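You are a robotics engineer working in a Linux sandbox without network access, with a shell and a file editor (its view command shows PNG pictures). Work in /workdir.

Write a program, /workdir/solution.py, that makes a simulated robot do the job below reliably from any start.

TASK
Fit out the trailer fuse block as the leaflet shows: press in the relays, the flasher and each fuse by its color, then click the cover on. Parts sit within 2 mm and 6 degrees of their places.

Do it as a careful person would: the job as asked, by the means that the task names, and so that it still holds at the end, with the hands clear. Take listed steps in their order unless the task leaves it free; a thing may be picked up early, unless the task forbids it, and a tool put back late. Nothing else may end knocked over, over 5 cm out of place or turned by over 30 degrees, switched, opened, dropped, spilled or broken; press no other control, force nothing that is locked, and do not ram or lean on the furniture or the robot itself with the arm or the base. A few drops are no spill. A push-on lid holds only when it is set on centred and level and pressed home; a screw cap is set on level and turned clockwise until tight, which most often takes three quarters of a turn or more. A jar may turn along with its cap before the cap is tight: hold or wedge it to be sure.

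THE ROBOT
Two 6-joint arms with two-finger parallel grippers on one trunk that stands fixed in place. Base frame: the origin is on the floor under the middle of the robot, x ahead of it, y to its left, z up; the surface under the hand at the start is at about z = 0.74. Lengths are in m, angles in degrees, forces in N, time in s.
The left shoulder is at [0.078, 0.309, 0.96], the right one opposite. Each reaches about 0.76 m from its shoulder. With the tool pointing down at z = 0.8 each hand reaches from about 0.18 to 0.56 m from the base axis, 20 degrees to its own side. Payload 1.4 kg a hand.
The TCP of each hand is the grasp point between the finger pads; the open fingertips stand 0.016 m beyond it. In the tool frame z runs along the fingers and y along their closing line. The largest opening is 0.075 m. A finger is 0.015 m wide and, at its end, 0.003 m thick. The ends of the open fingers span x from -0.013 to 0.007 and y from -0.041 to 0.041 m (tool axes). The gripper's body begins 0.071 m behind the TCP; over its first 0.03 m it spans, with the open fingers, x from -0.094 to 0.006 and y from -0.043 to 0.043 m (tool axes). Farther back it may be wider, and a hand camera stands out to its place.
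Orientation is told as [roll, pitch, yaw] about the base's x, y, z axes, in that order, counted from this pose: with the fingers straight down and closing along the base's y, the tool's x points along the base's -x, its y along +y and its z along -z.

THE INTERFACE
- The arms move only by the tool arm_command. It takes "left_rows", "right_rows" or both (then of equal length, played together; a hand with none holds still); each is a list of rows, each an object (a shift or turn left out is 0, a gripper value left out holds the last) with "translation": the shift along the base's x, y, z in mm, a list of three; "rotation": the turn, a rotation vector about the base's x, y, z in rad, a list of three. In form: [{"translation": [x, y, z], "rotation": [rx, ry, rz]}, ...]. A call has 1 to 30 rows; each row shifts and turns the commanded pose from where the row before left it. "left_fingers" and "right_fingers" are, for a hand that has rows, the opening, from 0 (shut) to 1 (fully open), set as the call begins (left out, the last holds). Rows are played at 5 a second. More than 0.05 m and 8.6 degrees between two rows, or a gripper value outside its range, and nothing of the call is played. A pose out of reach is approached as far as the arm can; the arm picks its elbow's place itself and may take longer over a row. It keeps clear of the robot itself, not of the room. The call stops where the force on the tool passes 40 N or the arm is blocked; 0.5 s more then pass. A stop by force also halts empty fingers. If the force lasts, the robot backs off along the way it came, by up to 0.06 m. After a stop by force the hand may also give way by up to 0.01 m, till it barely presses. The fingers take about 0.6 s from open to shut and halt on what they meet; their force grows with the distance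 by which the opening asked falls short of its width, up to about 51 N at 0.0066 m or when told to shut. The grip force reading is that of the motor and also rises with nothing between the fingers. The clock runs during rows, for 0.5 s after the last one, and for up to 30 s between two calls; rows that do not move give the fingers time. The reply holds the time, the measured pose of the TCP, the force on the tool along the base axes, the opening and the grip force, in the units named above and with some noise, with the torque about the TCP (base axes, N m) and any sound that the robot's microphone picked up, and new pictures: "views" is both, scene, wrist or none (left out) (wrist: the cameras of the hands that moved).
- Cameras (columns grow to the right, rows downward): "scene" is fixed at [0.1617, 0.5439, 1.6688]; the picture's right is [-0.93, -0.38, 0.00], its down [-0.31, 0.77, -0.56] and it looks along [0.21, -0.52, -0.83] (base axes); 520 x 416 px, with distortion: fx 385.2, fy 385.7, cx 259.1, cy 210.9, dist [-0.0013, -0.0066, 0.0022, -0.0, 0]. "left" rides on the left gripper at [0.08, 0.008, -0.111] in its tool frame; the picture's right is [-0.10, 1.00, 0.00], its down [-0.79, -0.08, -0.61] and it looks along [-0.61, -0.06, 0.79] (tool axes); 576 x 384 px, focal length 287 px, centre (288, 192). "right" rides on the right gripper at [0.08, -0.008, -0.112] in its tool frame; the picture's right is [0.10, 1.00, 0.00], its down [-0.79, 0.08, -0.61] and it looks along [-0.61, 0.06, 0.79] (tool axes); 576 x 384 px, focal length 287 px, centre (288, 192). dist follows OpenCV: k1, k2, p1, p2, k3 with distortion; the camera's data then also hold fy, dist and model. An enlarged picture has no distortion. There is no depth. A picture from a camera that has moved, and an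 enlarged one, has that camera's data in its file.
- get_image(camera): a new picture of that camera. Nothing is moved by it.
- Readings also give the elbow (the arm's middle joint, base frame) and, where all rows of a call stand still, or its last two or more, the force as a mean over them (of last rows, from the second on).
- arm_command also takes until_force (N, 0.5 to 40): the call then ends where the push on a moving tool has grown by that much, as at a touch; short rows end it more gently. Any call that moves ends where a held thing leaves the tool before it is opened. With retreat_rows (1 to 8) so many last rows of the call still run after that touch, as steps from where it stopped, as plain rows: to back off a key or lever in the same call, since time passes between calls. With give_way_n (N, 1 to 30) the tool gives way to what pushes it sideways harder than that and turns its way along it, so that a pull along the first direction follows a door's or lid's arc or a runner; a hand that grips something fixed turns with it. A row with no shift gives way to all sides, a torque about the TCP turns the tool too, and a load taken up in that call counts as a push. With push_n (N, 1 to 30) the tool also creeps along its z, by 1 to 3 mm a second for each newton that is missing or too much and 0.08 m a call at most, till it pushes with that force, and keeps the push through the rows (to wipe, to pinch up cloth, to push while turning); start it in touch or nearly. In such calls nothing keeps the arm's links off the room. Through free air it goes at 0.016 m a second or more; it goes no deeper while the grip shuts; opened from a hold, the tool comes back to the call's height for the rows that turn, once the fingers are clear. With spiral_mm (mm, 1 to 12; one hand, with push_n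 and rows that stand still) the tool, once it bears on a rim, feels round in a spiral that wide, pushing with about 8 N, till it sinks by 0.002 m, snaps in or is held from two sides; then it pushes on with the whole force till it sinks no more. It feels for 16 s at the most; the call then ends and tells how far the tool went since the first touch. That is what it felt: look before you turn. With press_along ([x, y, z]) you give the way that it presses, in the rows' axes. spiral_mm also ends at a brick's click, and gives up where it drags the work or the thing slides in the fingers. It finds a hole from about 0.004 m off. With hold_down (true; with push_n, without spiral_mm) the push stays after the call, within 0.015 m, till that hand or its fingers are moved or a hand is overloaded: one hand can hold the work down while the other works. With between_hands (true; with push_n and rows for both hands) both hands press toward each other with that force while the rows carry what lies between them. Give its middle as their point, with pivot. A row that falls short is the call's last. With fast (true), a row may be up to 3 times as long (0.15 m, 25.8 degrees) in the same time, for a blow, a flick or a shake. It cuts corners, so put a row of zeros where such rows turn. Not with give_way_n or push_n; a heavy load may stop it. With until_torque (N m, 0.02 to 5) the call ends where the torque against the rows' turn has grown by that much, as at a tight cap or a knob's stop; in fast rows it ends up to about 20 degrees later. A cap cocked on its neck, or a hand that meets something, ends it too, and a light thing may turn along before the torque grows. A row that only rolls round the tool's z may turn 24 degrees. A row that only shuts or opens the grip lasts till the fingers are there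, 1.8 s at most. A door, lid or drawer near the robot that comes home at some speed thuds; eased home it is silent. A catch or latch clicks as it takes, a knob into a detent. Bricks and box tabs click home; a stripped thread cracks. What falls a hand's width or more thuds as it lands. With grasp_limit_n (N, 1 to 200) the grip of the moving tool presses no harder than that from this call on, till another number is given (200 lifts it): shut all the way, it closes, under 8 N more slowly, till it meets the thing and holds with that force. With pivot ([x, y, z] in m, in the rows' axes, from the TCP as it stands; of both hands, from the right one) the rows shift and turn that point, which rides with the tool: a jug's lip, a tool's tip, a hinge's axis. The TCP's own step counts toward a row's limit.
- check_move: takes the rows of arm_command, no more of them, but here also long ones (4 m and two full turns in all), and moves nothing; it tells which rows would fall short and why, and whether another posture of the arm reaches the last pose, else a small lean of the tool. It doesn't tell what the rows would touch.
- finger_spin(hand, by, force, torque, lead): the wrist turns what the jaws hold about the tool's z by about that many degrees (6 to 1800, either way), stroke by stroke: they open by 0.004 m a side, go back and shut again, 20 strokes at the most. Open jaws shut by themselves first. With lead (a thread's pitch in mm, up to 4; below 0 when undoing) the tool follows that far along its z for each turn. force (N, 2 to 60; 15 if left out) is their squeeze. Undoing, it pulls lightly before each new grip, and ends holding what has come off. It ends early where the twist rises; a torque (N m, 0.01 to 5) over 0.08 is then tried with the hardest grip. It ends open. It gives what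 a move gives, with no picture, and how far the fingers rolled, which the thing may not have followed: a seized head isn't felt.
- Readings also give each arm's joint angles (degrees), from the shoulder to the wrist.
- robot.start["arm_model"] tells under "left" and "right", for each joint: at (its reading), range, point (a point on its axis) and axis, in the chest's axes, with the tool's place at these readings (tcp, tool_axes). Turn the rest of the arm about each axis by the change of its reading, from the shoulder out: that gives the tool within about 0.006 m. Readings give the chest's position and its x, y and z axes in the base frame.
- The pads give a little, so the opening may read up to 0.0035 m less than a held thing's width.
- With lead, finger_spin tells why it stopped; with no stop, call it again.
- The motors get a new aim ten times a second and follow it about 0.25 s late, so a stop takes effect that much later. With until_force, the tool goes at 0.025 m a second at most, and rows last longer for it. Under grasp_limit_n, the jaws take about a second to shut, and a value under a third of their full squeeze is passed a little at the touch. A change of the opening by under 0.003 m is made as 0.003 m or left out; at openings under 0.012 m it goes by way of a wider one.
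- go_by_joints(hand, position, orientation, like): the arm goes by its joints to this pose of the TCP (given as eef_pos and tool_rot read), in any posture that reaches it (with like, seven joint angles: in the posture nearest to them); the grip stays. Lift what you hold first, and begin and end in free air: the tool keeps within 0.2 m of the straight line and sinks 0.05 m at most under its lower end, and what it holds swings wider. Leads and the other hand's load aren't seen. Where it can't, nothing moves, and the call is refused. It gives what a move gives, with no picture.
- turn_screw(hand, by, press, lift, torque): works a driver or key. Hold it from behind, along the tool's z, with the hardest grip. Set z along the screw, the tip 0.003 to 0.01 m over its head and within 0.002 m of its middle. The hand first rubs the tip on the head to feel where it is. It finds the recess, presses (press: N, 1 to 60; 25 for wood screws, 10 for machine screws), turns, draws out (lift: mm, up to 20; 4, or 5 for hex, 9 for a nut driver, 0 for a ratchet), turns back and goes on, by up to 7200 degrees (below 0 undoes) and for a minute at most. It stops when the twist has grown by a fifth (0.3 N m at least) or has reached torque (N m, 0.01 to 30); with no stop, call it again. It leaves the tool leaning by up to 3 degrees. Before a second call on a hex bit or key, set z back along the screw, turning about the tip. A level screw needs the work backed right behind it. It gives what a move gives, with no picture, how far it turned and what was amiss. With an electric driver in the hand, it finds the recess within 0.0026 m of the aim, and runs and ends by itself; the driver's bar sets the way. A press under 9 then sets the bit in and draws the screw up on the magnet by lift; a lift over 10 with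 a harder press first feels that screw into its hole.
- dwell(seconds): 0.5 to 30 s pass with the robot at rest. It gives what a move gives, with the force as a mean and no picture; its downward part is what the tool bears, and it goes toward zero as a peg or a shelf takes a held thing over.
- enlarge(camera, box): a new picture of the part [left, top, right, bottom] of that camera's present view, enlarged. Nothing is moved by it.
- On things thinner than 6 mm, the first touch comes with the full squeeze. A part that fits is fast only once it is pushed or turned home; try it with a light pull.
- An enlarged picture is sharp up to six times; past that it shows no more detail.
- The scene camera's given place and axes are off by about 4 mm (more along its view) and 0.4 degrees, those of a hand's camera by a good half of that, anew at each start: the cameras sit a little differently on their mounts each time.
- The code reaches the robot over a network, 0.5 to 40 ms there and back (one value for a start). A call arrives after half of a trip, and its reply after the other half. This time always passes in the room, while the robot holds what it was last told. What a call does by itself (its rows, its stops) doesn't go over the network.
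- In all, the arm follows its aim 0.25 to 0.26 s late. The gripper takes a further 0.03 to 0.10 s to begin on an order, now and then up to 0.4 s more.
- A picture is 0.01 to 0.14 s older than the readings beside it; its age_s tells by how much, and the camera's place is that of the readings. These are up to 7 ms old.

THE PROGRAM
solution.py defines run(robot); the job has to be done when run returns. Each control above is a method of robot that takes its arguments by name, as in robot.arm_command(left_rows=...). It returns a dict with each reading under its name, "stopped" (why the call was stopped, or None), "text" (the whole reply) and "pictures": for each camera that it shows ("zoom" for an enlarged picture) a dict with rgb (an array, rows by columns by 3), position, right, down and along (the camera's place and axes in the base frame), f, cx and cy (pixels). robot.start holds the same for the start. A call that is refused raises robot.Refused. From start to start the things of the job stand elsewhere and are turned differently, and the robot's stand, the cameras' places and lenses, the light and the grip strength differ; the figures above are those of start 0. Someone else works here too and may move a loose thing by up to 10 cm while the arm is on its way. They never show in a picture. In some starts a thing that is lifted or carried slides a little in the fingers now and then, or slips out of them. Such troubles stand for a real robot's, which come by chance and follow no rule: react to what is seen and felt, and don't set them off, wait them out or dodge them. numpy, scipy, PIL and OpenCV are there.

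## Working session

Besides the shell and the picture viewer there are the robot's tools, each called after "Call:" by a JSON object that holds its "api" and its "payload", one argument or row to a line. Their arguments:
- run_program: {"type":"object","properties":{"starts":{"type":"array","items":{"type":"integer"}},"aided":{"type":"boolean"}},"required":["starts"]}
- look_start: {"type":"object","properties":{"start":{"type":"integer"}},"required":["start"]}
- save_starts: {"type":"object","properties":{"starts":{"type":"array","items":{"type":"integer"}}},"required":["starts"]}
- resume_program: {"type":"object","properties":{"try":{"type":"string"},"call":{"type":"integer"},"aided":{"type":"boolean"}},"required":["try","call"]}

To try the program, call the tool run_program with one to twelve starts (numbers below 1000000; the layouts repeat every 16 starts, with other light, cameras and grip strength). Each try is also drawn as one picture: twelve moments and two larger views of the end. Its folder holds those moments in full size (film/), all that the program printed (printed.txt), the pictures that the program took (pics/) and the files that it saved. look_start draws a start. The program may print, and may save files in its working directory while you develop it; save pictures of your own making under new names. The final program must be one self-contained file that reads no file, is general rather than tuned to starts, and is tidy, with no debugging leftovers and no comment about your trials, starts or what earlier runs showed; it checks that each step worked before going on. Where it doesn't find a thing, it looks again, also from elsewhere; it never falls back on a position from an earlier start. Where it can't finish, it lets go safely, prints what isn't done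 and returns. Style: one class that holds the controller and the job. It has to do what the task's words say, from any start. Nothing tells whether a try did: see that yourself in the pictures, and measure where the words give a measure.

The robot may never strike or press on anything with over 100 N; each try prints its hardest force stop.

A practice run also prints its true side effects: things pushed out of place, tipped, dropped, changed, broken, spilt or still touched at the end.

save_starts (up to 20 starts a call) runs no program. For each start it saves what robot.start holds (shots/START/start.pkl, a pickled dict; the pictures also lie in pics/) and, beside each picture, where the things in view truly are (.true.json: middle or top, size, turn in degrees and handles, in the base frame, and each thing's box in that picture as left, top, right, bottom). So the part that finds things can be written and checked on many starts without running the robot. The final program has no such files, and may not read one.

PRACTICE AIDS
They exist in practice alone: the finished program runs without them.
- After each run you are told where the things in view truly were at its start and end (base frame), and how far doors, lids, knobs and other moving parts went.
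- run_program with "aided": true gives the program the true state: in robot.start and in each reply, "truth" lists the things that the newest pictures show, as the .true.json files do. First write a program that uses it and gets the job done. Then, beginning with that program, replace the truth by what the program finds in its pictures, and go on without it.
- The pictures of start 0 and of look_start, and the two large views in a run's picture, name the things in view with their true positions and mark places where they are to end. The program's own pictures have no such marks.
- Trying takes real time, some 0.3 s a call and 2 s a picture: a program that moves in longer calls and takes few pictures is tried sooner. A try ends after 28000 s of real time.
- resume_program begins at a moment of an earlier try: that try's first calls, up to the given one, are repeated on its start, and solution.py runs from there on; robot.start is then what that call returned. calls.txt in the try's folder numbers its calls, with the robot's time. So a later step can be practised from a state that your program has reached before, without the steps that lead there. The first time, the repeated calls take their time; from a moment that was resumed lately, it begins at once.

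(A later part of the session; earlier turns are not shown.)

```bash
cd /workdir; cat src/q_act.py
```

```text
    # ------------------------------------------------------------ taking and giving

    def sight(self, hand, part, doubt, reach):
        """Corrects the pose of a part that the hand is about to take. False if the picture doesn't show it there."""
        view = self.look_for(hand, part, at(part.pose, part.shape.middle), reach)
        fit = track(view, part, part.pose, with_roll(part.shape, in_frame(part.pose, doubt)), reach)
        self.trace("sight", part.name, hand, fit and (round(fit.rating, 2), mm(inv(part.pose) @ fit.pose)))
        if reach > 0.01 and not self.holder(part):
            middle = at(part.pose, part.shape.middle)
            fresh = recognise(view, part, middle, reach)
            self.trace("  fresh", fresh and (round(fresh.rating, 2), mm(inv(part.pose) @ fresh.pose)))
            fit = fresh if fresh and (not fit or fresh.rating > fit.rating + 0.06) else fit
        view.fit = fit  # trace
        if not fit or fit.rating < 0.8 * CONVINCING:
            return False
        part.pose = min(twins(part.shape, fit.pose), key=lambda twin: angle_between(twin, part.pose))
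        return True

    def holder(self, part):
        return next((hand for hand, arm in self.arms.items() if arm.load is part), None)

    def holds(self, hand):
        """Whether the fingers stand as far apart as they should on the hand's load."""
        return -0.0045 < self.gap(hand) - self.arms[hand].width < 0.0015

    def reach_round(self, hand, part, k, back):
        """From just off the part, leads the open fingers to its sides, against the direction back."""
        grasp, margin = part.shape.grasps.poses[k], (self.gap(hand) - part.shape.grasps.widths[k]) / 2
        entry = ((at(part.pose, part.shape.hull) - at(part.pose @ grasp, TIP)) @ back).max() + 0.003
        if not (self.glide(hand, shift(*back * (entry + 0.012)) @ part.pose @ grasp)
                and self.sight(hand, part, doubt_of(2.5, 1.5), 0.005)):
            return False
        for _ in range(3):
            self.close_in(hand, part.pose @ grasp, back, entry + 0.006, 0, 1)
            self.close_in(hand, part.pose @ grasp, back, entry, 0.002, 2)
            self.sight(hand, part, doubt_of(1.5, 0.7), 0.004)
            if abs(at(inv(shift(*back * entry) @ part.pose @ grasp) @ self.tool(hand), TIP)[1]) < 0.7 * margin:
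                break
        for distance in np.linspace(entry, 0, int(entry / 0.007) + 2)[1:-1]:
            self.close_in(hand, part.pose @ grasp, back, distance, 0.002, 2, distance > 0.003)
        return max(self.close_in(hand, part.pose @ grasp, back, 0, 0.0017, 3, free=False)) < 0.004

    def take(self, hand, part, k, back):
        """Closes in on the part against the direction back and grips it. False if that fails."""
        arm, grasps = self.arms[hand], part.shape.grasps
        if not self.reach_round(hand, part, k, back):
            return False
        held, opening = inv(self.tool(hand)) @ part.pose, self.gap(hand)
        arm.width = grasps.widths[k]
        self.send(hand, [arm.motors] * 3, 0)
        self.trace("shut", hand, self.gap(hand), "off", mm(held @ grasps.poses[k]))
        if not self.holds(hand):
            self.send(hand, [arm.motors] * 2, opening)
            return False
        arm.load, arm.held, arm.refusals = part, squared_up(part.shape, held), 0
        arm.taken = arm.held
        return True

    def let_go(self, hand, opening, back):
        """Opens the fingers where they stand and draws them off along a direction."""
        arm = self.arms[hand]
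        self.send(hand, [arm.motors])
        self.send(hand, [arm.motors] * 2, opening)
        arm.load = None
        self.withdraw(hand, back)

    def withdraw(self, hand, back, distance=HOVER):
        goal = shift(*back * distance) @ self.tool(hand)
        self.nudge(hand, between(self.tool(hand), goal, 0.006 / distance), free=False)
        return self.glide(hand, goal, 0.012)

    def check_hold(self, hand, block=None):
        """Makes sure that the load is still in the fingers, and sees how it sits there."""
        arm, part, tool = self.arms[hand], self.arms[hand].load, self.tool(hand)
        part.last_seen = tool[:3, 3]
        if self.gap(hand) < arm.width - 0.0045:
            arm.load = part.pose = None
            raise Setback("it slipped out of the fingers")
        shape, expected = part.shape, tool @ arm.taken
        view = self.look_for(hand, part, at(tool @ arm.held, shape.middle), 0.008, block)
        fit, slid = (track(view, part, expected, with_roll(shape, in_frame(arm.taken, doubt)), reach) for doubt, reach in (
            (doubt_of((1.5, 0.5, 1.5), (0.7, 2, 0.7)), 0.003), (doubt_of((5, 0.6, 5), (1, 8, 1)), 0.007 if block is None else 0.006)))
        self.trace("hold", hand, *[f and (round(f.rating, 2), mm(inv(tool) @ f.pose @ inv(arm.taken) @ shift(*TIP) ) ) for f in (fit, slid)])
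        if slid and slid.rating > max(CONVINCING, fit.rating + 0.08 if fit else 0):
            arm.taken, fit = inv(tool) @ slid.pose, slid
        view.fit = fit  # trace
        if fit and fit.rating > 0.6 * CONVINCING:
            arm.held = inv(tool) @ fit.pose

    def pick(self, part):
        """Takes a resting part with the hand and the grasp that suit it best."""
        grasps = part.shape.grasps
        for _ in range(4):
            planned = part.pose = settled(part.shape, part.pose, self.tops())
            cost, hand, k, opening = self.plan_pick(part)
            self.trace("plan", part.name, round(cost, 1), hand, k, grasps.names[k], opening)
            if not np.isfinite(cost):
                part.pose = None
                raise Setback("no grasp reaches it")
            part.misses[k] += 1
            need(self.travel(hand, shift(z=HOVER) @ planned @ grasps.poses[k], opening), "the way to it is barred")
            if not self.sight(hand, part, doubt_of((8, 8, 4), (2, 2, 6)), 0.02):
                part.pose = None
                self.examine(part, at(planned, part.shape.middle))
                raise Setback("it isn't where it was seen")
            place = settled(part.shape, part.pose, self.tops())
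            if (angle_between(planned, place) < 10 and np.linalg.norm((planned - place)[:3, 3]) < 0.015
                    and np.isfinite(self.grasp_costs(hand, part, place, np.arange(len(grasps.costs)) == k)[0][k])):
                taken = self.take(hand, part, k, UP)
                self.withdraw(hand, UP)
                need(taken, "the grasp missed")
                part.misses[k] -= 1
                return
            part.misses[k] -= 0.7
        raise Setback("the pictures don't agree on how it lies")

    def hand_over(self, part, offer, k):
        """The left hand holds the part out, and the right one takes it by its head."""
        left, grasps = self.arms["left"], part.shape.grasps
        need(self.travel("left", offer), "the left hand didn't get to the meeting")
        self.check_hold("left")
        planned = part.pose = self.tool("left") @ left.held
        back, start = planned[:3, 2], planned @ grasps.poses[k]
        part.misses[k] += 0.5
        need(self.travel("right", shift(*back * 2 * HOVER) @ start, grasps.widths[k] + 0.012, beside=True),
             "the right hand didn't get to the meeting")
        seen = self.glide("right", shift(*back * HOVER) @ start) and self.sight("right", part, doubt_of(6, 2.5), 0.015)
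        spin = yaw_of(inv(planned) @ part.pose)
        if seen and abs(spin) > 12:
            left.held = left.taken = left.held @ turn("z", spin if part.shape is FLASHER else 90 * round(spin / 90))
        elif seen and self.take("right", part, k, back):
            part.misses[k] -= 0.5
            return self.let_go("left", left.width + 0.014, -self.tool("left")[:3, 2])
        self.glide("right", shift(*back * 2 * HOVER) @ start)
        raise Setback("the right hand couldn't take it")

    def set_down(self, hand, part, place, opening):
        """Lays the part on the bench, to take it anew."""
        arm = self.arms[hand]
        need(self.travel(hand, shift(z=HOVER) @ place @ inv(arm.held)), "the way to the free place is barred")
        self.check_hold(hand)
        goal = place @ inv(arm.held)
        self.glide(hand, shift(z=0.016) @ goal, 0.012)
        for height in np.arange(0.01, -0.013, -0.003):
            self.nudge(hand, shift(z=height) @ goal, free=height > 0.005)
            above = at(self.tool(hand), TIP)[2] - at(goal, TIP)[2]
            self.trace("lower", round(height, 3), round(above, 4))
            if above - height > 0.0035 and height < 0:
                break
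        part.pose, part.last_seen = place, place[:3, 3]
        self.let_go(hand, opening, UP)

    # ------------------------------------------------------------ pressing in

    def block_by_marks(self, view, block):
        """The block's pose from its labels and its open slots, or None."""
        arm, fits = self.arms["right"], []
        view.screens += [(block @ one.seat, planes) for one in self.parts if one.seated for planes in one.shape.planes[:2]]
        view.screens += [(view.tool @ arm.held, planes) for planes in (arm.load.shape.planes if arm.load else ())]
        for x, y in ((0, 0), (5, 0), (-5, 0), (0, 5), (0, -5), (10, 0), (-10, 0)):
            guess = block @ shift(x * MM, y * MM)
            visible = unhidden(view, at(guess, MARKS.points))
            fit = fit_block(view, inv(view.camera) @ guess, visible=visible, tilt=0.012) if visible.sum() > 30 else None
            if fit and fit.support > 0.45 * visible.sum():
                fits.append(fit)
                if fit.support > 0.8 * visible.sum():
                    break
        fit = max(fits, key=lambda one: one.support, default=None)
        self.trace("marks", len(fits), fit and (fit.support, fit.slots), visible.sum())
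        return fit and view.camera @ fit.pose

    def block_by_filling(self, view, block):
        """The block's pose from the outlines of all its parts, or None."""
        arm = self.arms["right"]
        view.screens += [(view.tool @ arm.held, COVER.planes[1])] if arm.load else []
        starts = [match_outline(view, FILLING, [block], 0.015)[0][1], block]
        fits = [fit_shape(view, FILLING, start, doubt_of(8, 0.8), block, (3, 2, 1.5, 1)) for start in starts]
        fit = max(filter(None, fits), key=lambda one: one.hits.mean(), default=None)
        self.trace("filling", fit and (len(fit.hits), fit.hits.mean().round(2)))
        view.shape, view.fit = FILLING, fit  # trace
        return fit.pose if fit and len(fit.hits) > 100 and fit.hits.mean() > 0.3 else None

    def sight_seat(self, part, block):
        """The block's pose from a close picture round the part's seat; the former one if that shows too little."""
        if part.shape is COVER:
            seen = self.block_by_filling(self.look("right", block[:3, 3], 1.25), block)
        else:
            seen = self.block_by_marks(self.look("right", at(block, part.seat[:3, 3] * [0.5, 0.85, 1] + [-0.02, 0, 0]), 1.7), block)
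        self.trace("seat", seen is not None and mm(inv(block @ part.seat) @ seen @ part.seat))
        return block if seen is None else seen

    def over_seat(self, seat, height):
        """The tool's pose that puts the load's lowest point this high over the seat, with no needless turn."""
        arm, tool = self.arms["right"], self.tool("right")
        pins = arm.load.shape.pins
        ideal = seat @ shift(z=pins + height) @ inv(arm.held)
        if angle_between(tool, ideal) > (0.5 if arm.load.shape is COVER else 1.5):
            return ideal
        return shift(*at(seat, [0, 0, height]) - at(tool @ arm.held, [0, 0, -pins])) @ tool

    def pins_over(self, seat):
        """Where the middle of the load's lowest points is, in the seat's frame."""
        arm = self.arms["right"]
        return at(inv(seat) @ self.tool("right") @ arm.held, [0, 0, -arm.load.shape.pins])

    def push(self, force):
        """Presses the right hand's load straight down with about this force. True if it is heard to snap home."""
        arm = self.arms["right"]
        J = jacobian("right", arm.motors, at(forward("right", arm.motors) @ arm.held, [0, 0, -arm.load.shape.pins]))
        way = np.degrees(np.linalg.solve(J, [0, 0, -MM, 0, 0, 0]))
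        lead = self.lead("right", arm.motors, np.clip(way / 0.01, -1, 1))
        self.send("right", [arm.motors + np.degrees(-J[2] * force / STIFFNESS) + lead] * 2)
        self.trace("push", force, self.force("right"), self.gap("right"), self.snapped)
        return self.snapped

    def enter(self, part, spin, block, offset):
        """Leads the pins into their slots. Gives the block's pose and whether they went in."""
        arm = self.arms["right"]
        for _ in range(3):
            for heights in ((0.014,), (0.009, 0.005), (0.002,)):
                block = self.sight_seat(part, block) if heights[0] < 0.01 else block
                seat = shift(*offset) @ block @ part.seat @ spin
                for height in heights:
                    self.nudge("right", self.over_seat(seat, height))
                    self.trace("  pins", height, (self.pins_over(seat) / MM).round(1))
            if (abs(self.pins_over(seat)[:2]) < (0.003 if part.shape is FUSE else 0.002, 0.0018)).all():
                break
        for height in (-0.001, -0.004):
            self.nudge("right", self.over_seat(seat, height), free=False)
            self.trace("  pins", height, (self.pins_over(seat) / MM).round(1))
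        if self.push(4) or self.push(7):
            return block, True
        block = self.sight_seat(part, block)
        self.check_hold("right", block)
        pins = self.pins_over(block @ part.seat @ spin)
        self.trace("entered?", (pins / MM).round(1))
        if pins[2] > -0.002:
            T = self.tool("right") @ arm.held
            ray = unit(at(T, [0, 0, -part.shape.pins]) - (self.tool("right") @ arm.mount)[:3, 3])
            arm.held = arm.taken = inv(self.tool("right")) @ shift(*ray * np.clip(-pins[2] / ray[2], -0.002, 0.002)) @ T
        return block, pins[2] < -0.002

    def press_in(self, part, spin, opening):
        """Carries the part to its seat and presses it home."""
        arm, block = self.arms["right"], self.block
        hover, search, most = (0.06, 2.5 * MM, 31) if part.shape is COVER else (0.035, 1.2 * MM, 25)
        need(self.travel("right", self.over_seat(block @ part.seat @ spin, hover)), "the way to the block is barred")
        block = self.sight_seat(part, block)
        self.check_hold("right", block)
        for height in np.arange(hover - 0.008, 0.018, -0.007):
            self.nudge("right", self.over_seat(block @ part.seat @ spin, height))
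        self.snapped = False
        for dither in (0, 0, 1, -1, 2, -2):
            block, entered = self.enter(part, spin, block, self.tool("right")[:3, 0] * [1, 1, 0] * dither * search)
            if entered:
                force = next((force for force in range(10, most + 1, 3) if self.push(force)), None)
                if force:
                    self.push(min(force + 3, 31))
                    part.pose, part.seated = self.block @ part.seat, True
                    self.let_go("right", opening, UP)
                    return self.check_seated(part, block)
            self.send("right", [arm.motors])
            self.glide("right", shift(z=0.02 - self.pins_over(block @ part.seat @ spin)[2]) @ self.tool("right"), 0.005)
            self.check_hold("right", block)
        arm.refusals += 1
        raise Setback("it doesn't go in")

    def check_seated(self, part, block):
        """Looks whether the part sits home in its seat; if two pictures deny it, it has to be taken again."""
        for back in (0.03, 0.02):
            tool = self.tool("right")
            self.travel("right", shift(*unit(tool[:3, 0] * [1, 1, 0]) * back) @ tool)
            block = self.sight_seat(part, block)
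            seat = block @ part.seat
            view = self.look_for("right", part, at(seat, part.shape.middle), 0.008, block)
            fit = track(view, part, seat, doubt_of((0.7, 0.7, 4), 2), 0.006)
            view.fit = fit  # trace
            self.trace("seated?", part.name, fit and (round(fit.rating, 2), mm(inv(seat) @ fit.pose)))
            if not fit or fit.rating < CONVINCING or (inv(seat) @ fit.pose)[2, 3] < 0.003:
                return
        part.pose, part.seated = self.block @ inv(block) @ fit.pose, False
        raise Setback("it stands proud of its seat")
```

```bash
cd /workdir; cat src/r_run.py src/p_plan.py src/g_grasp.py src/n_cal.py
```

```text
    # ------------------------------------------------------------ the whole job

    def step(self, part):
        """Takes the part one step nearer to its seat, from wherever it is."""
        hand = self.holder(part)
        if hand is None:
            if part.pose is None:
                self.search(part)
            return self.pick(part)
        self.check_hold(hand)
        arm = self.arms[hand]
        if hand == "right":
            spins = np.array(twins(part.shape, np.eye(4)))
            costs, openings = self.stance_costs(hand, part, self.block @ part.seat @ spins @ inv(arm.held),
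                                                np.full(len(spins), arm.width))
            self.trace("seating", costs.round(1), openings)
            if costs.min() < np.inf and arm.held[2, 2] < -0.45 and arm.refusals < 2:
                return self.press_in(part, spins[costs.argmin()], openings[costs.argmin()])
        elif part.shape is not COVER:
            cost, offer, k = self.plan_meeting(part, arm.held, arm.width, self.seat_costs(part), self.giving_poses())
            self.trace("meeting", round(cost, 1), k is not None and (part.shape.grasps.names[k], mm(offer @ DOWN)))
            if cost < 2 * STAGING:
                return self.hand_over(part, offer, k)
        cost, place, opening = self.plan_staging(hand, part, arm.held, arm.width, self.router(part))
        self.trace("staging", cost, place is not None and mm(place))
        self.set_down(hand, part, *((place, opening) if np.isfinite(cost) else self.plan_laying(hand, part)))

    def fit(self, part):
        for _ in range(24):
            try:
                self.step(part)
            except Setback as setback:
                print(f"{part.name}: {setback}")
                self.trace("SETBACK", part.name, setback)
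            if part.seated:
                return
        raise LookupError(f"the {part.name} could not be fitted")

    def get_ready(self):
        """Finds the block, calibrates both arms on it and surveys the bench."""
        self.follow("left", self.swing("left", self.tool("left"), REST["left"]), opening=WIDEST)
        if not self.find_the_block():
            raise LookupError("the fuse block is nowhere to be seen")
        for hand in ("right", "left"):
            if not self.learn_arm(hand):
                raise LookupError(f"the {hand} hand's camera doesn't show the block well enough")
        self.learn_bench()

    def clear_hands(self):
        """Lays down what a hand still holds, and takes both hands off the bench."""
        for hand, arm in self.arms.items():
            if arm.load:
                with contextlib.suppress(Setback):
                    self.set_down(hand, arm.load, *self.plan_laying(hand, arm.load))
            if self.block is not None:
                self.travel(hand, REST[hand])

    def run(self):
        try:
            self.get_ready()
            for part in self.parts:
                self.fit(part)
        except (LookupError, self.robot.Refused) as failure:
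            print(f"Stopped: {failure}.")
        self.clear_hands()
        missing = [part.name for part in self.parts if not part.seated]
        print(f"Not fitted: {', '.join(missing)}." if missing else "All parts are pressed in and the cover is on.")

    # ------------------------------------------------------------ planning

    def stance_costs(self, hand, part, poses, widths):
        """For tool poses that hold the part: their costs, infinite if they can't be had, and the fingers' openings."""
        raised, boxes = shift(z=HOVER) @ poses, self.obstacles(but=part)
        costs = np.maximum(posture_costs(self.solve(hand, poses)), posture_costs(self.solve(hand, raised)))
        slack, openings = np.zeros(len(poses)), np.zeros(len(poses))
        for width in np.unique(widths):
            index = np.flatnonzero(np.isfinite(costs) & (widths == width))
            index = index[clearance(hand, raised[index], hand_balls(width + 0.009), boxes) > 0.002]
            for margin in (0.007, 0.0045, 0.0025):
                room = clearances(hand, poses[index], hand_balls(width + 2 * margin), [TABLE] + boxes)
                free = np.minimum(room[:, 1:].min(1) + 2 * MM, margin) * (room[:, 0] > 0.7 * MM)
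                better = index[free > slack[index]]
                slack[better], openings[better] = free[free > slack[index]], width + 2 * margin
                index = index[free < margin]
        return np.where(slack > 0.5 * MM, costs + 0.007 / np.maximum(slack, 1e-4) - 1, np.inf), openings

    def grasp_costs(self, hand, part, place, only=True):
        """The costs and the openings of all grasps of the part, were it at this place."""
        grasps = part.shape.grasps
        index = np.flatnonzero(only & ((place @ grasps.poses)[:, 2, 2] < -0.45))
        costs, openings = np.full(len(grasps.costs), np.inf), grasps.widths + 0.009
        costs[index], openings[index] = self.stance_costs(hand, part, place @ grasps.poses[index], grasps.widths[index])
        return costs + part.misses, openings

    def seat_costs(self, part):
        grasps = part.shape.grasps
        return grasps.costs + np.min([self.grasp_costs("right", part, seat, grasps.by_head)[0]
                                      for seat in twins(part.shape, self.block @ part.seat)], axis=0)

    def giving_poses(self):
        """Poses of the left hand, over the middle of the bench, in which it may offer a part; with their costs."""
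        poses = np.array([shift(x, y, z) @ turn("z", yaw) @ turn("y", lean) @ turn("x", roll) @ DOWN
                          for x, y, z, yaw, lean, roll in itertools.product(
                              np.arange(0.3, 0.5, 0.045), np.arange(-0.14, 0.13, 0.065), (0.84, 0.9),
                              range(-180, 180, 15), range(-60, 61, 20), (-30, 0, 30))
                          if x > self.block[0, 3] - 0.19])
        costs = 3 * posture_costs(self.solve("left", poses)) + 10 * (poses[:, 2, 3] - 0.84)
        ok = costs < 2.5
        ok[ok] = clearance("left", poses[ok], hand_balls(0.045), [TABLE] + self.obstacles()) > 0.025
        return poses[ok], costs[ok]

    def plan_meeting(self, part, held, width, seat_costs, offers):
        """How the left hand, holding the part so, can give it to the right: (cost, its pose, the right's grasp)."""
        grasps, best, boxes = part.shape.grasps, (np.inf, None, None), [TABLE] + self.obstacles()
        giver = moved(inv(held), hand_balls(width))
        leaving = np.vstack([moved(inv(held) @ shift(z=-back), hand_balls(width + 0.012)) for back in (0, 0.008, 0.02)])
        for k in np.argsort(seat_costs)[:min(60, np.isfinite(seat_costs).sum())]:
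            taker = hand_balls(grasps.widths[k] + 0.012)
            coming = np.vstack([moved(shift(z=back) @ grasps.poses[k], taker) for back in (0, 0.008, 0.02)])
            apart = min(ball_distance(giver, coming),
                        ball_distance(np.vstack([giver, leaving]), moved(grasps.poses[k], hand_balls(grasps.widths[k]))))
            if seat_costs[k] > best[0] or apart < 2 * MM:
                continue
            ways = np.array([offers[0] @ held @ shift(z=back) @ grasps.poses[k] for back in (0, 2 * HOVER)])
            q = self.solve("right", ways)
            costs = seat_costs[k] + (0.005 / apart) ** 2 + offers[1] + 3 * posture_costs(q).max(0)
            index = np.argsort(costs)[:min(60, (costs < best[0]).sum())]
            for i in index[np.minimum(*(clearance("right", way[index], taker, boxes) for way in ways)) > 0.02]:
                left = self.arm_balls("left", self.solve("left", offers[0][i]), hand_balls(width))
                right = self.arm_balls("right", q[0, i], taker)
                if min(ball_distance(left[:LINK_BALLS], right), ball_distance(left, right[:LINK_BALLS])) > 0.025:
                    best = costs[i], offers[0][i], k
                    self.apart = apart  # trace
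                    break
        return best

    def router(self, part):
        """A function that gives, for a place, the best (cost, hand, grasp, opening) that leads on to the seat."""
        grasps, seat_costs, meetings = part.shape.grasps, self.seat_costs(part), {}
        offers = None if part.shape is COVER else self.giving_poses()

        def route(place):
            costs, openings = self.grasp_costs("right", part, place, np.isfinite(seat_costs))
            k = (costs + seat_costs).argmin()
            best = costs[k] + seat_costs[k], "right", k, openings[k]
            costs, openings = self.grasp_costs("left", part, place, offers is not None)
            costs += grasps.costs + 2
            for k in np.argsort(costs)[:8]:
                if costs[k] < best[0]:
                    if k not in meetings:
                        meetings[k] = self.plan_meeting(part, inv(grasps.poses[k]), grasps.widths[k], seat_costs, offers)[0]
                    best = min(best, (costs[k] + meetings[k], "left", k, openings[k]))
            return best
        return route

    def free_places(self, part):
        """A few points of the bench before the block, each well clear of all things."""
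        grid = at(self.block, np.mgrid[-0.19:0.03:0.015, -0.3:0.41:0.015, -BLOCK_HEIGHT:0:1].reshape(3, -1).T)
        room = np.min([box_distance(one, grid) for one in self.obstacles(but=part)], axis=0)
        room = np.where(grid[:, 0] > 0.26, room - (0.08 if part.shape is COVER else 0), 0)
        places = []
        for wish in ((0.37, -0.02), (0.33, 0.12), (0.42, -0.14), (0.36, -0.3)):
            merit = np.minimum(room, 0.06) - 0.15 * np.linalg.norm(grid[:, :2] - wish, axis=1) - (room < 0.032)
            if merit.max() > -0.5 and all(np.linalg.norm(grid[merit.argmax()] - place) > 0.03 for place in places):
                places.append(grid[merit.argmax()])
        return places

    def plan_staging(self, hand, part, held, width, route):
        """Where the hand can set the part down so that it gets on from there: (cost, place, opening)."""
        shape = part.shape
        rests = [resting(shape, attitude, 0) for attitude in attitudes(shape, whole=True) if steady(shape, attitude)]
        places = np.array([shift(*point) @ turn("z", yaw) @ rest for point in self.free_places(part)
                           for yaw in range(0, 360, 30) for rest in rests if (rest @ inv(held))[2, 2] < -0.45])
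        if len(places) == 0:
            return np.inf, None, None
        poses = shift(z=MM) @ places @ inv(held)
        costs, openings = self.stance_costs(hand, part, poses, np.full(len(poses), width))
        costs += 2 * (1 + poses[:, 2, 2])
        costs[[clearance_of(shape, place, self.obstacles(but=part)) < 0.006 for place in places]] = np.inf
        index = np.flatnonzero(costs < min(costs.min() + 2, 99))
        options = [(costs[k] + route(places[k])[0], k) for k in index[::len(index) // 40 + 1]]
        cost, k = min(options, default=(np.inf, 0))
        return cost, places[k], openings[k]

    def plan_laying(self, hand, part):
        """A free place where the hand can let go of the part just over the bench, however it then comes to lie."""
        arm = self.arms[hand]
        rests = [resting(part.shape, tool_pose((0, 0, 0), yaw, lean) @ pose(arm.held[:3, :3]), 0)
                 for yaw in range(0, 360, 30) for lean in (0, 20, 40)]
        places = np.array([shift(*point) @ rest for point in self.free_places(part) for rest in rests]).reshape(-1, 4, 4)
        costs, openings = self.stance_costs(hand, part, shift(z=2 * MM) @ places @ inv(arm.held),
                                            np.full(len(places), arm.width))
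        need(np.isfinite(costs).any(), "there is no place to set it down")
        return places[costs.argmin()], openings[costs.argmin()]

    def plan_pick(self, part):
        """The best (cost, hand, grasp, opening) for a resting part, if need be only to set it down elsewhere."""
        grasps, route = part.shape.grasps, self.router(part)
        best = route(part.pose)
        for hand in HANDS if best[0] > STAGING else ():
            costs, openings = self.grasp_costs(hand, part, part.pose)
            costs += np.minimum(grasps.costs, 2 + 0.3 * grasps.costs) + STAGING - 4
            for k in np.argsort(costs)[:3]:
                if costs[k] + 4 < best[0]:
                    onward = self.plan_staging(hand, part, inv(grasps.poses[k]), grasps.widths[k], route)[0]
                    best = min(best, (costs[k] + onward, hand, k, openings[k]))
        return best

# ---------------------------------------------------------------- grasps

TIP = np.array([-0.0007, 0, 0.016])         # the middle between the fingers' ends, in the tool's frame
UP = np.array([0, 0, 1.0])
HOVER = 0.045


def grasp(spin, lean, beyond, height, tilt):
    """The tool's pose in a part's frame. With no lean it comes from the head; at -90 from a side, camera to the head."""
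    return (turn("z", spin) @ shift(beyond * MM, 0, height * MM) @ turn("y", -lean) @ turn("x", tilt) @ DOWN
            @ shift(*-TIP))


def grasps_of(shape):
    """All grasps of a shape: their poses, widths and costs, and whether they leave the pins free to go in."""
    rows = []
    half = np.ptp(shape.corners, axis=0) / 2 / MM
    for spin in range(0, 360, 15 if shape is FLASHER else 90):
        width, thick = (15, 15) if shape is FLASHER else half[:2] if spin % 180 else half[1::-1]
        if shape is COVER:
            rows += [((spin, lean, 0, 43, 0), 14 if spin % 180 else 60, abs(lean - 5) / 15 + (spin % 180) / 60, True)
                     for lean in (-30, -15, 0, 10, 20, 30, 45)]
            continue
        best, height = (20, 8) if shape is FUSE else (25, 10) if shape is RELAY else (30, 11)
        for lean in (-55, -45, -30, -15, 0, 10, 20, 30, 40, 48, 55):
            rows.append(((spin, lean, 0, height, 0), 2 * width, ((lean - best) / 22) ** 2 + 3 * (thick < 6), True))
        for lean, (tilt, most) in itertools.product(
                (-135, -125, -110, -100, -90, -80, -70, -62, 62, 75, 90, 105, 115, 125, 135),
                ((0, 6), (0, 2.5)) if shape is FLASHER else ((0, 6), (-8, 6), (8, 6))):
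            deep = min(most, thick - 1.6 - 6.3 * abs(np.cos(np.radians(lean))) - (width + 6) * np.radians(abs(tilt)))
            rows.append(((spin, lean, np.sign(lean) * deep, 7, tilt), 2 * width,
                         (abs(abs(lean) - 90) / 25) ** 2 + (lean > 0) + abs(tilt) / 3 + (most < 6), False))
    names, widths, costs, by_head = map(np.array, zip(*rows))
    return SimpleNamespace(poses=np.array([grasp(*name) for name in names]), names=names.round(), widths=widths * MM, costs=costs, by_head=by_head)


for one in (FUSE, RELAY, FLASHER, COVER):
    one.grasps = grasps_of(one)


def posture_costs(q):
    """How near a posture is to the joints' limits and to full stretch; infinite if it leaves no room to adjust."""
    room = joint_room(q)
    return np.where((room > 2) & (q[..., 2] > 36), 6 / np.maximum(room, 1) + np.maximum(56 - q[..., 2], 0) / 6, np.inf)


def squared_up(shape, held):
    """A part's pose in the tool's frame once the shutting fingers have centred and aligned it."""
    across = held[1, :3] * [1, 1, 0]
    if shape is not FLASHER:
        across = np.where(abs(across) == abs(across).max(), across, 0)
    pinch = np.array([0, 0, at(inv(held), TIP - [0, 0, 0.005])[2]])
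    turned = rot(np.cross(held[:3, :3] @ unit(across), [0, 1, 0])) @ held[:3, :3]
    return pose(turned, at(held, pinch) * [1, 0, 1] - turned @ pinch)


def twins(shape, T):
    """The poses in which a part looks and fits the same as at T."""
    return [T] if shape is RELAY else [T, T @ turn("z", 180)]


def with_roll(shape, doubt):
    """The round flasher may also have rolled."""
    return doubt + doubt_of(0, (0, 0, 6 * (shape is FLASHER)))
    # ------------------------------------------------------------ learning the arms and the bench

    def fixtures(self):
        """Boxes round what stands fast: the robot's stand, the block on its board and the leaflets."""
        ground = self.block @ shift(z=-BLOCK_HEIGHT)
        boxes = STAND + [box(ground, (0.135, 0.245, 0.026)), block_box(self.block),
                         box(ground @ shift(0.26, -0.23, 0.135), (0.2, 0.44, 0.28))]
        foot = ground @ shift(0.085, 0.24) if self.leaflet is None else self.leaflet
        length = 0.5 if self.leaflet is None else 0.44
        return boxes + [box(foot @ turn("y", LEAFLET_LEAN) @ shift(0.05, 0, 0.15), (0.1, length, 0.32))]

    def obstacles(self, but=None):
        lying = [shape_box(part.shape, part.pose) for part in self.parts
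                 if part.pose is not None and part is not but and not self.holder(part)]
        return self.fixtures() + self.racks + lying

    def block_viewpoints(self, hand):
        """A few poses that see the block, with the wrist's joints set very differently."""
        target = at(self.block, [-0.012, 0, 0])
        choices = list(itertools.product((0.24, 0.29, 0.34, 0.39, 0.44, 0.5), range(-135, 91, 15),
                                         (-10, 5, 20, 35, 50), (-30, -15, 0, 15, 30)))
        poses = np.array([self.view_pose(hand, target, *choice) for choice in choices])
        q = self.solve(hand, poses)
        distance = np.array(choices)[:, 0]
        eyes = (poses @ self.arms[hand].mount)[:, :3, 3]
        ok = (joint_room(q) > 6) & (poses[:, 2, 3] > 0.87) & ((eyes - target)[:, 2] / distance > 0.55)
        ok[ok] = clearance(hand, poses[ok], hand_balls(WIDEST), self.fixtures()) > 0.025
        poses, q, distance = poses[ok], q[ok], distance[ok]
        low, high = np.percentile(q[:, 3:], [5, 95], axis=0)
        low, high = np.maximum(low, [0, 60, -70]), np.minimum(high, [80, 120, 70])
        chosen = []
        for wish in ((0.4, 0.6, 1), (0.9, 0, 0.7), (0.1, 1, 0.5), (0.9, 0.8, 0.2), (0.2, 0.2, 0), (0.5, 0.5, 0.6)):
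            off = (q[:, 3:] - low) / (high - low) - wish
            chosen.append(poses[((off ** 2) @ [0.5, 1, 2] + 3 * distance).argmin()])
        return chosen

    def learn_arm(self, hand):
        """Calibrates one arm and its camera on the block and on its own fingertips."""
        arm, views = self.arms[hand], []
        for k in range(12):
            count = sum(s.hand == hand for s in self.sightings)
            if k >= 6 and count >= 5 and arm.fingertips is not None:
                break
            self.travel(hand, self.block_viewpoints(hand)[k % 6], WIDEST)
            views.append(self.look(hand))
            centre = self.block[:3, 3]
            zoom = np.linalg.norm(views[-1].camera[:3, 3] - centre) / (0.18 if count else 0.28)
            self.sight_block(self.look(hand, centre, zoom), 0.05 if count else 0.09)
            tips = find_fingertips(views, arm.mount) if k >= 4 else None
            if tips is not None:
                arm.fingertips = (tips - views[0].centre) / views[0].f
        self.calibrate()
        return arm.fingertips is not None and sum(s.hand == hand for s in self.sightings) >= 3

    def find_the_block(self):
        """Looks over the bench with the right hand's camera until it shows the block."""
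        for x, y in itertools.product((0.36, 0.28, 0.44), (-0.22, -0.05, -0.4)):
            self.follow("right", self.swing("right", self.tool("right"), tool_pose((x, y, 0.97))), opening=WIDEST)
            view = self.look("right")
            self.block = shift(x + 0.12, y, TABLE_Z + BLOCK_HEIGHT)
            fit = find_block(view, inv(view.camera) @ self.block, 0.2)
            if fit:
                self.block = shift(*(view.camera @ fit.pose)[:2, 3], TABLE_Z + BLOCK_HEIGHT)
                return True
        return False
```

```bash
cd /workdir; cat src/a_geometry.py src/o_search.py
```

```text
"""Fits out the trailer fuse block: relays, flasher, six fuses and the cover."""
import contextlib
import itertools
from types import SimpleNamespace

import cv2
import numpy as np
from scipy.ndimage import gaussian_filter1d
from scipy.optimize import least_squares
from scipy.spatial import ConvexHull
from scipy.spatial.distance import cdist
from scipy.spatial.transform import Rotation

MM = 0.001
HANDS = ("left", "right")
SIDE = {"left": -1, "right": 1}
TABLE_Z = 0.74


# ---------------------------------------------------------------- poses

def rot(vector):
    return cv2.Rodrigues(np.asarray(vector, float))[0]


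def rotvec(matrix):
    return Rotation.from_matrix(matrix).as_rotvec()


def pose(rotation=None, position=(0, 0, 0)):
    out = np.eye(4)
    out[:3, 3] = position
    if rotation is not None:
        out[:3, :3] = rotation
    return out


def shift(x=0.0, y=0.0, z=0.0):
    return pose(None, (x, y, z))


def turn(axis, degrees):
    return pose(rot(np.eye(3)["xyz".index(axis)] * np.radians(degrees)))


def twist(x):
    return pose(rot(x[3:6]), x[:3])


def untwist(T):
    return np.r_[T[:3, 3], rotvec(T[:3, :3])]


def inv(T):
    return pose(T[:3, :3].T, -T[:3, :3].T @ T[:3, 3])


def at(T, points):
    return np.asarray(points) @ T[:3, :3].T + T[:3, 3]


def unit(v):
    return v / np.maximum(np.linalg.norm(v, axis=-1, keepdims=True), 1e-12)


def angle_between(A, B):
    return np.degrees(np.linalg.norm(rotvec(A[:3, :3].T @ B[:3, :3])))


def between(A, B, t):
    """The pose at the fraction t of the straight way from A to B."""
    return pose(rot(t * rotvec(B[:3, :3] @ A[:3, :3].T)) @ A[:3, :3], A[:3, 3] + t * (B[:3, 3] - A[:3, 3]))


def yaw_of(T):
    return np.degrees(np.arctan2(T[1, 0], T[0, 0]))


def mm(T):  # trace
    return (untwist(T) * np.r_[[1000] * 3, [57.3] * 3]).round(1).tolist()  # trace


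DOWN = pose(np.diag([-1.0, 1.0, -1.0]))


def tool_pose(position, yaw=0.0, lean=0.0):
    """Fingers down, turned by yaw; with a lean they point away from the camera's side."""
    return shift(*position) @ turn("z", yaw) @ turn("y", -lean) @ DOWN


# ---------------------------------------------------------------- the arms

SHOULDER = np.array([0.06, 0.3, 0.96])
LINKS = np.array([[0.02, 0, 0], [0, 0, 0.264], [0.245, 0, 0.06], [0.074, 0, 0], [0, 0, 0], [0.1663, 0, -0.044]])
FLANGE = np.array([[0, 0, 1.0], [0, 1, 0], [-1, 0, 0]])
LOWEST = np.array([-148, -88, 20, -88, 2, -118.0])
HIGHEST = np.array([173, 118, 175, 88, 178, 118.0])
FRICTION = np.array([0.5, 0.3, 0.55, 0.9, 0.8, 0.7])       # degrees by which a joint trails its aim
DRAG = np.array([0, 0.1, 0.12, 0.45, 0.45, 0.45])          # and more degrees per N m of weight
STIFFNESS = np.array([80, 80, 80, 10, 10, 10.0])           # N m / rad
PLAY = np.array([0.12, 0, 0, 0.2, 0.2, 0.2])               # usual degrees of backlash, to each side
SAG = np.array([0, 0.05, 0.07, 0.35, 0.35, 0])             # degrees per N m of weight
MASSES = np.array([1.4, 1.0, 0.45, 0.4, 0.6])
WIDEST = 0.075


def chain(hand, q):
    """The tool's pose, and a point and the direction of each joint's axis."""
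    s = SIDE[hand]
    axes = np.array([[0, 0, s], [0, 1, 0], [0, 1, 0], [0, 1, 0], [0, 0, -s], [s, 0, 0]], float)
    R, p = np.eye(3), SHOULDER * [1, -s, 1]
    points, directions = [], []
    for axis, angle, link in zip(axes, np.radians(q - np.array([0, 0, 90, 0, 90, 0])), LINKS):
        points.append(p)
        directions.append(R @ axis)
        R = R @ rot(axis * angle)
        p = p + R @ link
    return pose(R @ FLANGE, p), np.array(points), np.array(directions)


def forward(hand, q):
    return chain(hand, q)[0]


def jacobian(hand, q, point=None):
    T, points, axes = chain(hand, q)
    return np.vstack([np.cross(axes, (T[:3, 3] if point is None else point) - points).T, axes.T])


def inverse(hand, T):
    """Joint angles for one pose or for a stack of poses; NaN where the arm is too short."""
    s = SIDE[hand]
    R = T[..., :3, :3]
    wrist = T[..., :3, 3] - LINKS[5, 0] * R[..., 2] + LINKS[5, 2] * R[..., 0] - SHOULDER * [1, -s, 1]
    swing = np.arctan2(wrist[..., 1], wrist[..., 0])
    M = R @ FLANGE.T
    ahead = np.cos(swing)[..., None] * M[..., 0, :] + np.sin(swing)[..., None] * M[..., 1, :]
    aside = np.cos(swing)[..., None] * M[..., 1, :] - np.sin(swing)[..., None] * M[..., 0, :]
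    pitch = np.arctan2(-M[..., 2, 0], ahead[..., 0])
    x = np.hypot(wrist[..., 0], wrist[..., 1]) - LINKS[0, 0] - LINKS[3, 0] * np.cos(pitch)
    z = wrist[..., 2] + LINKS[3, 0] * np.sin(pitch)
    upper, fore = LINKS[1, 2], np.linalg.norm(LINKS[2])
    with np.errstate(invalid="ignore"):
        bend = np.arccos((x * x + z * z - upper ** 2 - fore ** 2) / (2 * upper * fore))
    lift = np.arctan2(x, z) - np.arctan2(fore * np.sin(bend), upper + fore * np.cos(bend))
    elbow = bend + np.arctan2(LINKS[2, 2], LINKS[2, 0])
    return np.degrees(np.stack([s * swing, lift, elbow, pitch - lift - elbow + np.pi / 2,
                                np.pi / 2 - s * np.arcsin(np.clip(aside[..., 0], -1, 1)),
                                s * np.arctan2(-aside[..., 2], aside[..., 1])], -1))


def joint_room(q):
    """Degrees that are left to the nearest joint limit."""
    return np.nan_to_num(np.minimum(q - LOWEST, HIGHEST - q).min(-1), nan=-99.0)


def weight_on(hand, q):
    """The torque of the arm's weight on each joint."""
    T, points, axes = chain(hand, q)
    centres = np.vstack([(points[1:4] + points[2:5]) / 2, points[4] + np.outer([0.03, 0.08], T[:3, 2])])
    weights = np.outer(MASSES, [0, 0, -9.81])
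    return np.array([axes[j] @ np.cross(centres - points[j], weights)[max(j - 1, 0):].sum(0) for j in range(6)])


def give(hand, q, trend):
    """The degrees by which the links sag, and where in its backlash (-1 to 1) each of them rests."""
    load = weight_on(hand, q)
    return SAG * load, np.clip(load / 0.1 - trend, -1, 1)


def nominal_mount(hand):
    s = SIDE[hand]
    u, _, v = np.linalg.svd(np.array([[0.0976 * s, 0.9952, 0], [-0.787, 0.077 * s, -0.6122],
                                      [-0.6092, 0.06 * s, 0.7907]]).T)
    return pose(u @ v, [0.0794, -0.00775 * s, -0.112])


# ---------------------------------------------------------------- pictures

PICTURE, FOCAL = np.array([576, 384]), 287.0


def pixels(view, points):
    """Where points, given in the camera's frame, lie in its picture."""
    return points[..., :2] / np.maximum(points[..., 2:], 1e-4) * view.f + view.centre


def project(view, points):
    return pixels(view, at(inv(view.camera), points))


def rays(view, uv):
    flat = (np.asarray(uv, float) - view.centre) / view.f
    return np.concatenate([flat, np.ones(flat.shape[:-1] + (1,))], -1) @ view.camera[:3, :3].T


def on_plane(view, uv, z):
    ray, eye = rays(view, uv), view.camera[:3, 3]
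    return eye + ray * ((z - eye[2]) / np.minimum(ray[..., 2], -1e-3))[..., None]


def sample(image, uv):
    flat = np.asarray(uv, np.float32).reshape(-1, 2)
    count = len(flat)
    flat = np.vstack([flat, np.zeros((-count % 256 or 256, 2), np.float32)]).reshape(-1, 256, 2)
    out = cv2.remap(image, flat, None, cv2.INTER_LINEAR, borderMode=cv2.BORDER_REPLICATE)
    return out.reshape((-1,) + image.shape[2:])[:count].reshape(np.shape(uv)[:-1] + image.shape[2:])


def in_picture(view, uv, margin=0):
    return ((uv >= margin) & (uv <= np.array(view.rgb.shape[1::-1]) - 1 - margin)).all(-1)


def peak_place(values, index):
    """The position of each row's peak at index, to a fraction of a step."""
    rows = np.arange(len(values))
    before, top, after = (values[rows, index + k] for k in (-1, 0, 1))
    return index + np.clip(0.5 * (before - after) / np.minimum(before - 2 * top + after, -1e-6), -1, 1)

    # ------------------------------------------------------------ finding the parts

    def survey(self, near=None, skew=0):
        """Looks over the bench from above, or over the part of it near a point. Gives the views and their charts."""
        cells = at(self.block, np.mgrid[-0.24:0.13:0.02, -0.46:0.47:0.02, -BLOCK_HEIGHT:0:1].reshape(3, -1).T)
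        cells = cells[(cells[:, 0] > 0.17) & (near is None or np.linalg.norm((cells - near)[:, :2], axis=1) < 0.14)]
        poses = np.array([tool_pose((x, y, z), yaw + skew, lean) for x, y, z, yaw, lean in itertools.product(
            np.arange(0.25, 0.56, 0.05), np.arange(-0.6, 0.41, 0.1), (0.93, 0.99), range(-50, 51, 25), (-25, -10, 5))])
        options, shown = [], []
        for hand, arm in self.arms.items():
            ok = (joint_room(self.solve(hand, poses)) > 6) & (poses[:, 1, 3] * SIDE[hand] < 0.15)
            ok[ok] = clearance(hand, poses[ok], hand_balls(WIDEST), self.fixtures()) > 0.03
            for T in poses[ok]:
                view = SimpleNamespace(camera=T @ arm.mount, f=FOCAL, centre=PICTURE / 2)
                options.append((hand, T))
                shown.append(well_placed(project(view, cells))
                             * np.clip((unit(view.camera[:3, 3] - cells)[:, 2] - 0.65) / 0.2, 0, 1))
        shown, covered, views = np.array(shown), np.zeros(len(cells)), []
        for _ in range(14):
            gain = np.maximum(shown - covered, 0).sum(1)
            if gain.max() < 0.012 * len(cells) + 3:
                break
            here = {hand: self.tool(hand)[:3, 3] for hand in HANDS}
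            best = (gain / [1 + 2 * np.linalg.norm(T[:3, 3] - here[hand]) for hand, T in options]).argmax()
            hand, T = options[best]
            if self.travel(hand, T, WIDEST):
                views.append(self.look(hand))
                covered = np.maximum(covered, shown[best])
            shown[best] = 0
        charts = [chart_view(view, self.block) for view in views]
        for hand, arm in self.arms.items():
            whites = [seen.white for view, seen in zip(views, charts) if view.hand == hand]
            arm.white = np.median(whites, axis=0) if whites else arm.white
        return views, charts

    def learn_bench(self):
        """Finds the racks, the leaflet and the parts."""
        views, charts = self.survey()
        self.racks = find_racks(merged(charts, [np.where(seen.wood, 1, -0.5 * seen.bare) for seen in charts]), self.block)
        votes = sum(leaflet_votes(view, self.block) for view in views)
        self.leaflet = self.block @ LEAFLET_FEET[votes.argmax()] if votes.max() > 25 else None
        self.trace("bench", [mm(inv(self.block) @ r.pose) for r in self.racks], votes.max(), mm(LEAFLET_FEET[votes.argmax()]))
        self.follow_leads(self.parts, charts, 8)

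    def search(self, part):
        """Looks for a part near where it was last seen, then all over the bench from other places."""
        for near, skew in ((part.last_seen, 0), (None, 12), (None, -12)):
            charts = self.survey(near, skew)[1]
            self.follow_leads([part], charts, 4 if near is not None else 10)
            if part.pose is not None:
                return
        raise LookupError(f"the {part.name} is nowhere to be seen")

    def follow_leads(self, parts, charts, most):
        """Looks closely at the likeliest places of each missing part, until it is found."""
        for part in sorted(parts, key=lambda one: [one.shape is s for s in (FLASHER, RELAY, FUSE)]):
            for k, lead in enumerate(self.leads(part, charts)[:most] if charts else ()):
                if self.examine(part, lead, k):
                    break

    def viewpoint(self, target, distance, variety=0):
        """The hand and its pose that look down on the target most steeply, the present pose if that will do."""
        choices = np.array(list(itertools.product(distance + np.arange(4) * 0.05, range(-90, 91, 15), range(-25, 36, 12))))
        best = (np.inf, None, None)
        for hand, arm in self.arms.items():
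            now = self.tool(hand)
            poses = np.array([self.view_pose(hand, target, *choice, row=95) for choice in choices] + [now])
            way = (poses @ arm.mount)[:, :3, 3] - target
            cost = (5 * abs(0.92 - unit(way)[:, 2]) + 5 * abs(np.linalg.norm(way, axis=1) - distance)
                    + np.r_[0.45 + abs(choices[:, 1] - 40 * np.sin(2 * variety)) / 200, variety % 3 == 2]
                    + np.linalg.norm(poses[:, :3, 3] - now[:3, 3], axis=1))
            view = SimpleNamespace(camera=now @ arm.mount, f=FOCAL, centre=PICTURE / 2)
            ok = (joint_room(self.solve(hand, poses)) > 5) & (arm.load is None)
            ok[-1] &= well_placed(project(view, target + np.array([[-1, -1, 0], [-1, 1, 0], [1, -1, 0], [1, 1, 0]])
                                          * (distance - 0.1) / 3)).all()
            ok[ok] = clearance(hand, poses[ok], hand_balls(WIDEST), [TABLE] + self.obstacles()) > 0.02
            if ok.any() and cost[ok].min() < best[0]:
                best = cost[ok].min(), hand, poses[ok][cost[ok].argmin()]
        return best[1:]

    def look_for(self, hand, part, point, reach, block=None):
        """A picture that frames a part near a point, and knows what else may hide it."""
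        block = self.block if block is None else block
        size = np.linalg.norm(part.shape.corners - part.shape.middle, axis=1).max()
        distance = np.linalg.norm((self.tool(hand) @ self.arms[hand].mount)[:3, 3] - point)
        view = self.look(hand, point, min(6, 0.6 * distance / (size + reach)))
        if part.shape is not COVER:
            view.tops = self.racks + [block_box(block)]
            view.screens += [(block @ one.seat if one.seated else one.pose, one.shape.planes[int(one.shape is FLASHER)])
                             for one in self.parts if one is not part and one.pose is not None and one.shape is not COVER]
        return view

    def tops(self):
        return self.racks + [block_box(self.block)]

    def identify(self, hand, part, point, reach):
        """Notes the part's pose if the hand's camera shows it resting near the point."""
        view = self.look_for(hand, part, point, reach)
        fit = recognise(view, part, point, reach)
        view.fit = fit  # trace
        self.trace("identify", part.name, hand, point.round(3), fit and (round(fit.rating, 2), mm(fit.pose)))
        if not fit or fit.rating < CONVINCING or self.claimed(part, at(fit.pose, part.shape.middle)):
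            return False
        part.pose, part.last_seen = settled(part.shape, fit.pose, self.tops()), fit.pose[:3, 3]
        return True

    def claimed(self, part, point):
        """Whether another part is known to be at this point."""
        return any(np.linalg.norm((point - at(one.pose, one.shape.middle))[:2]) < (0.012 if one.shape is FUSE else 0.024)
                   for one in self.parts if one is not part and one.pose is not None and one.shape is not COVER)

    def leads(self, part, charts):
        """The likeliest places of the part on the charts."""
        boxes = [one for one in self.obstacles(but=part)
                 if part.shape is FLASHER or not any(one is rack for rack in self.racks)]
        taken = np.any([box_distance(one, at(self.block, CHART)) < 0.012 for one in boxes], axis=0)
        return [point for point in at(self.block, spots(part, charts, taken)) if not self.claimed(part, point)]

    def examine(self, part, point, variety=0):
        """Looks from close by whether the part is near a point."""
        hand, T = self.viewpoint(point, 0.36 if part.shape is COVER else 0.22, variety)
        if hand is None or not (np.allclose(T, self.tool(hand)) or self.travel(hand, T, WIDEST)):
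            return False
        if part.shape is COVER:
            return self.identify(hand, part, point, 0.07)
        near = [lead for lead in self.leads(part, [chart_view(self.look(hand), self.block)])
                if np.linalg.norm((lead - point)[:2]) < 0.045]
        return self.identify(hand, part, near[0] if near else point, 0.022)
```

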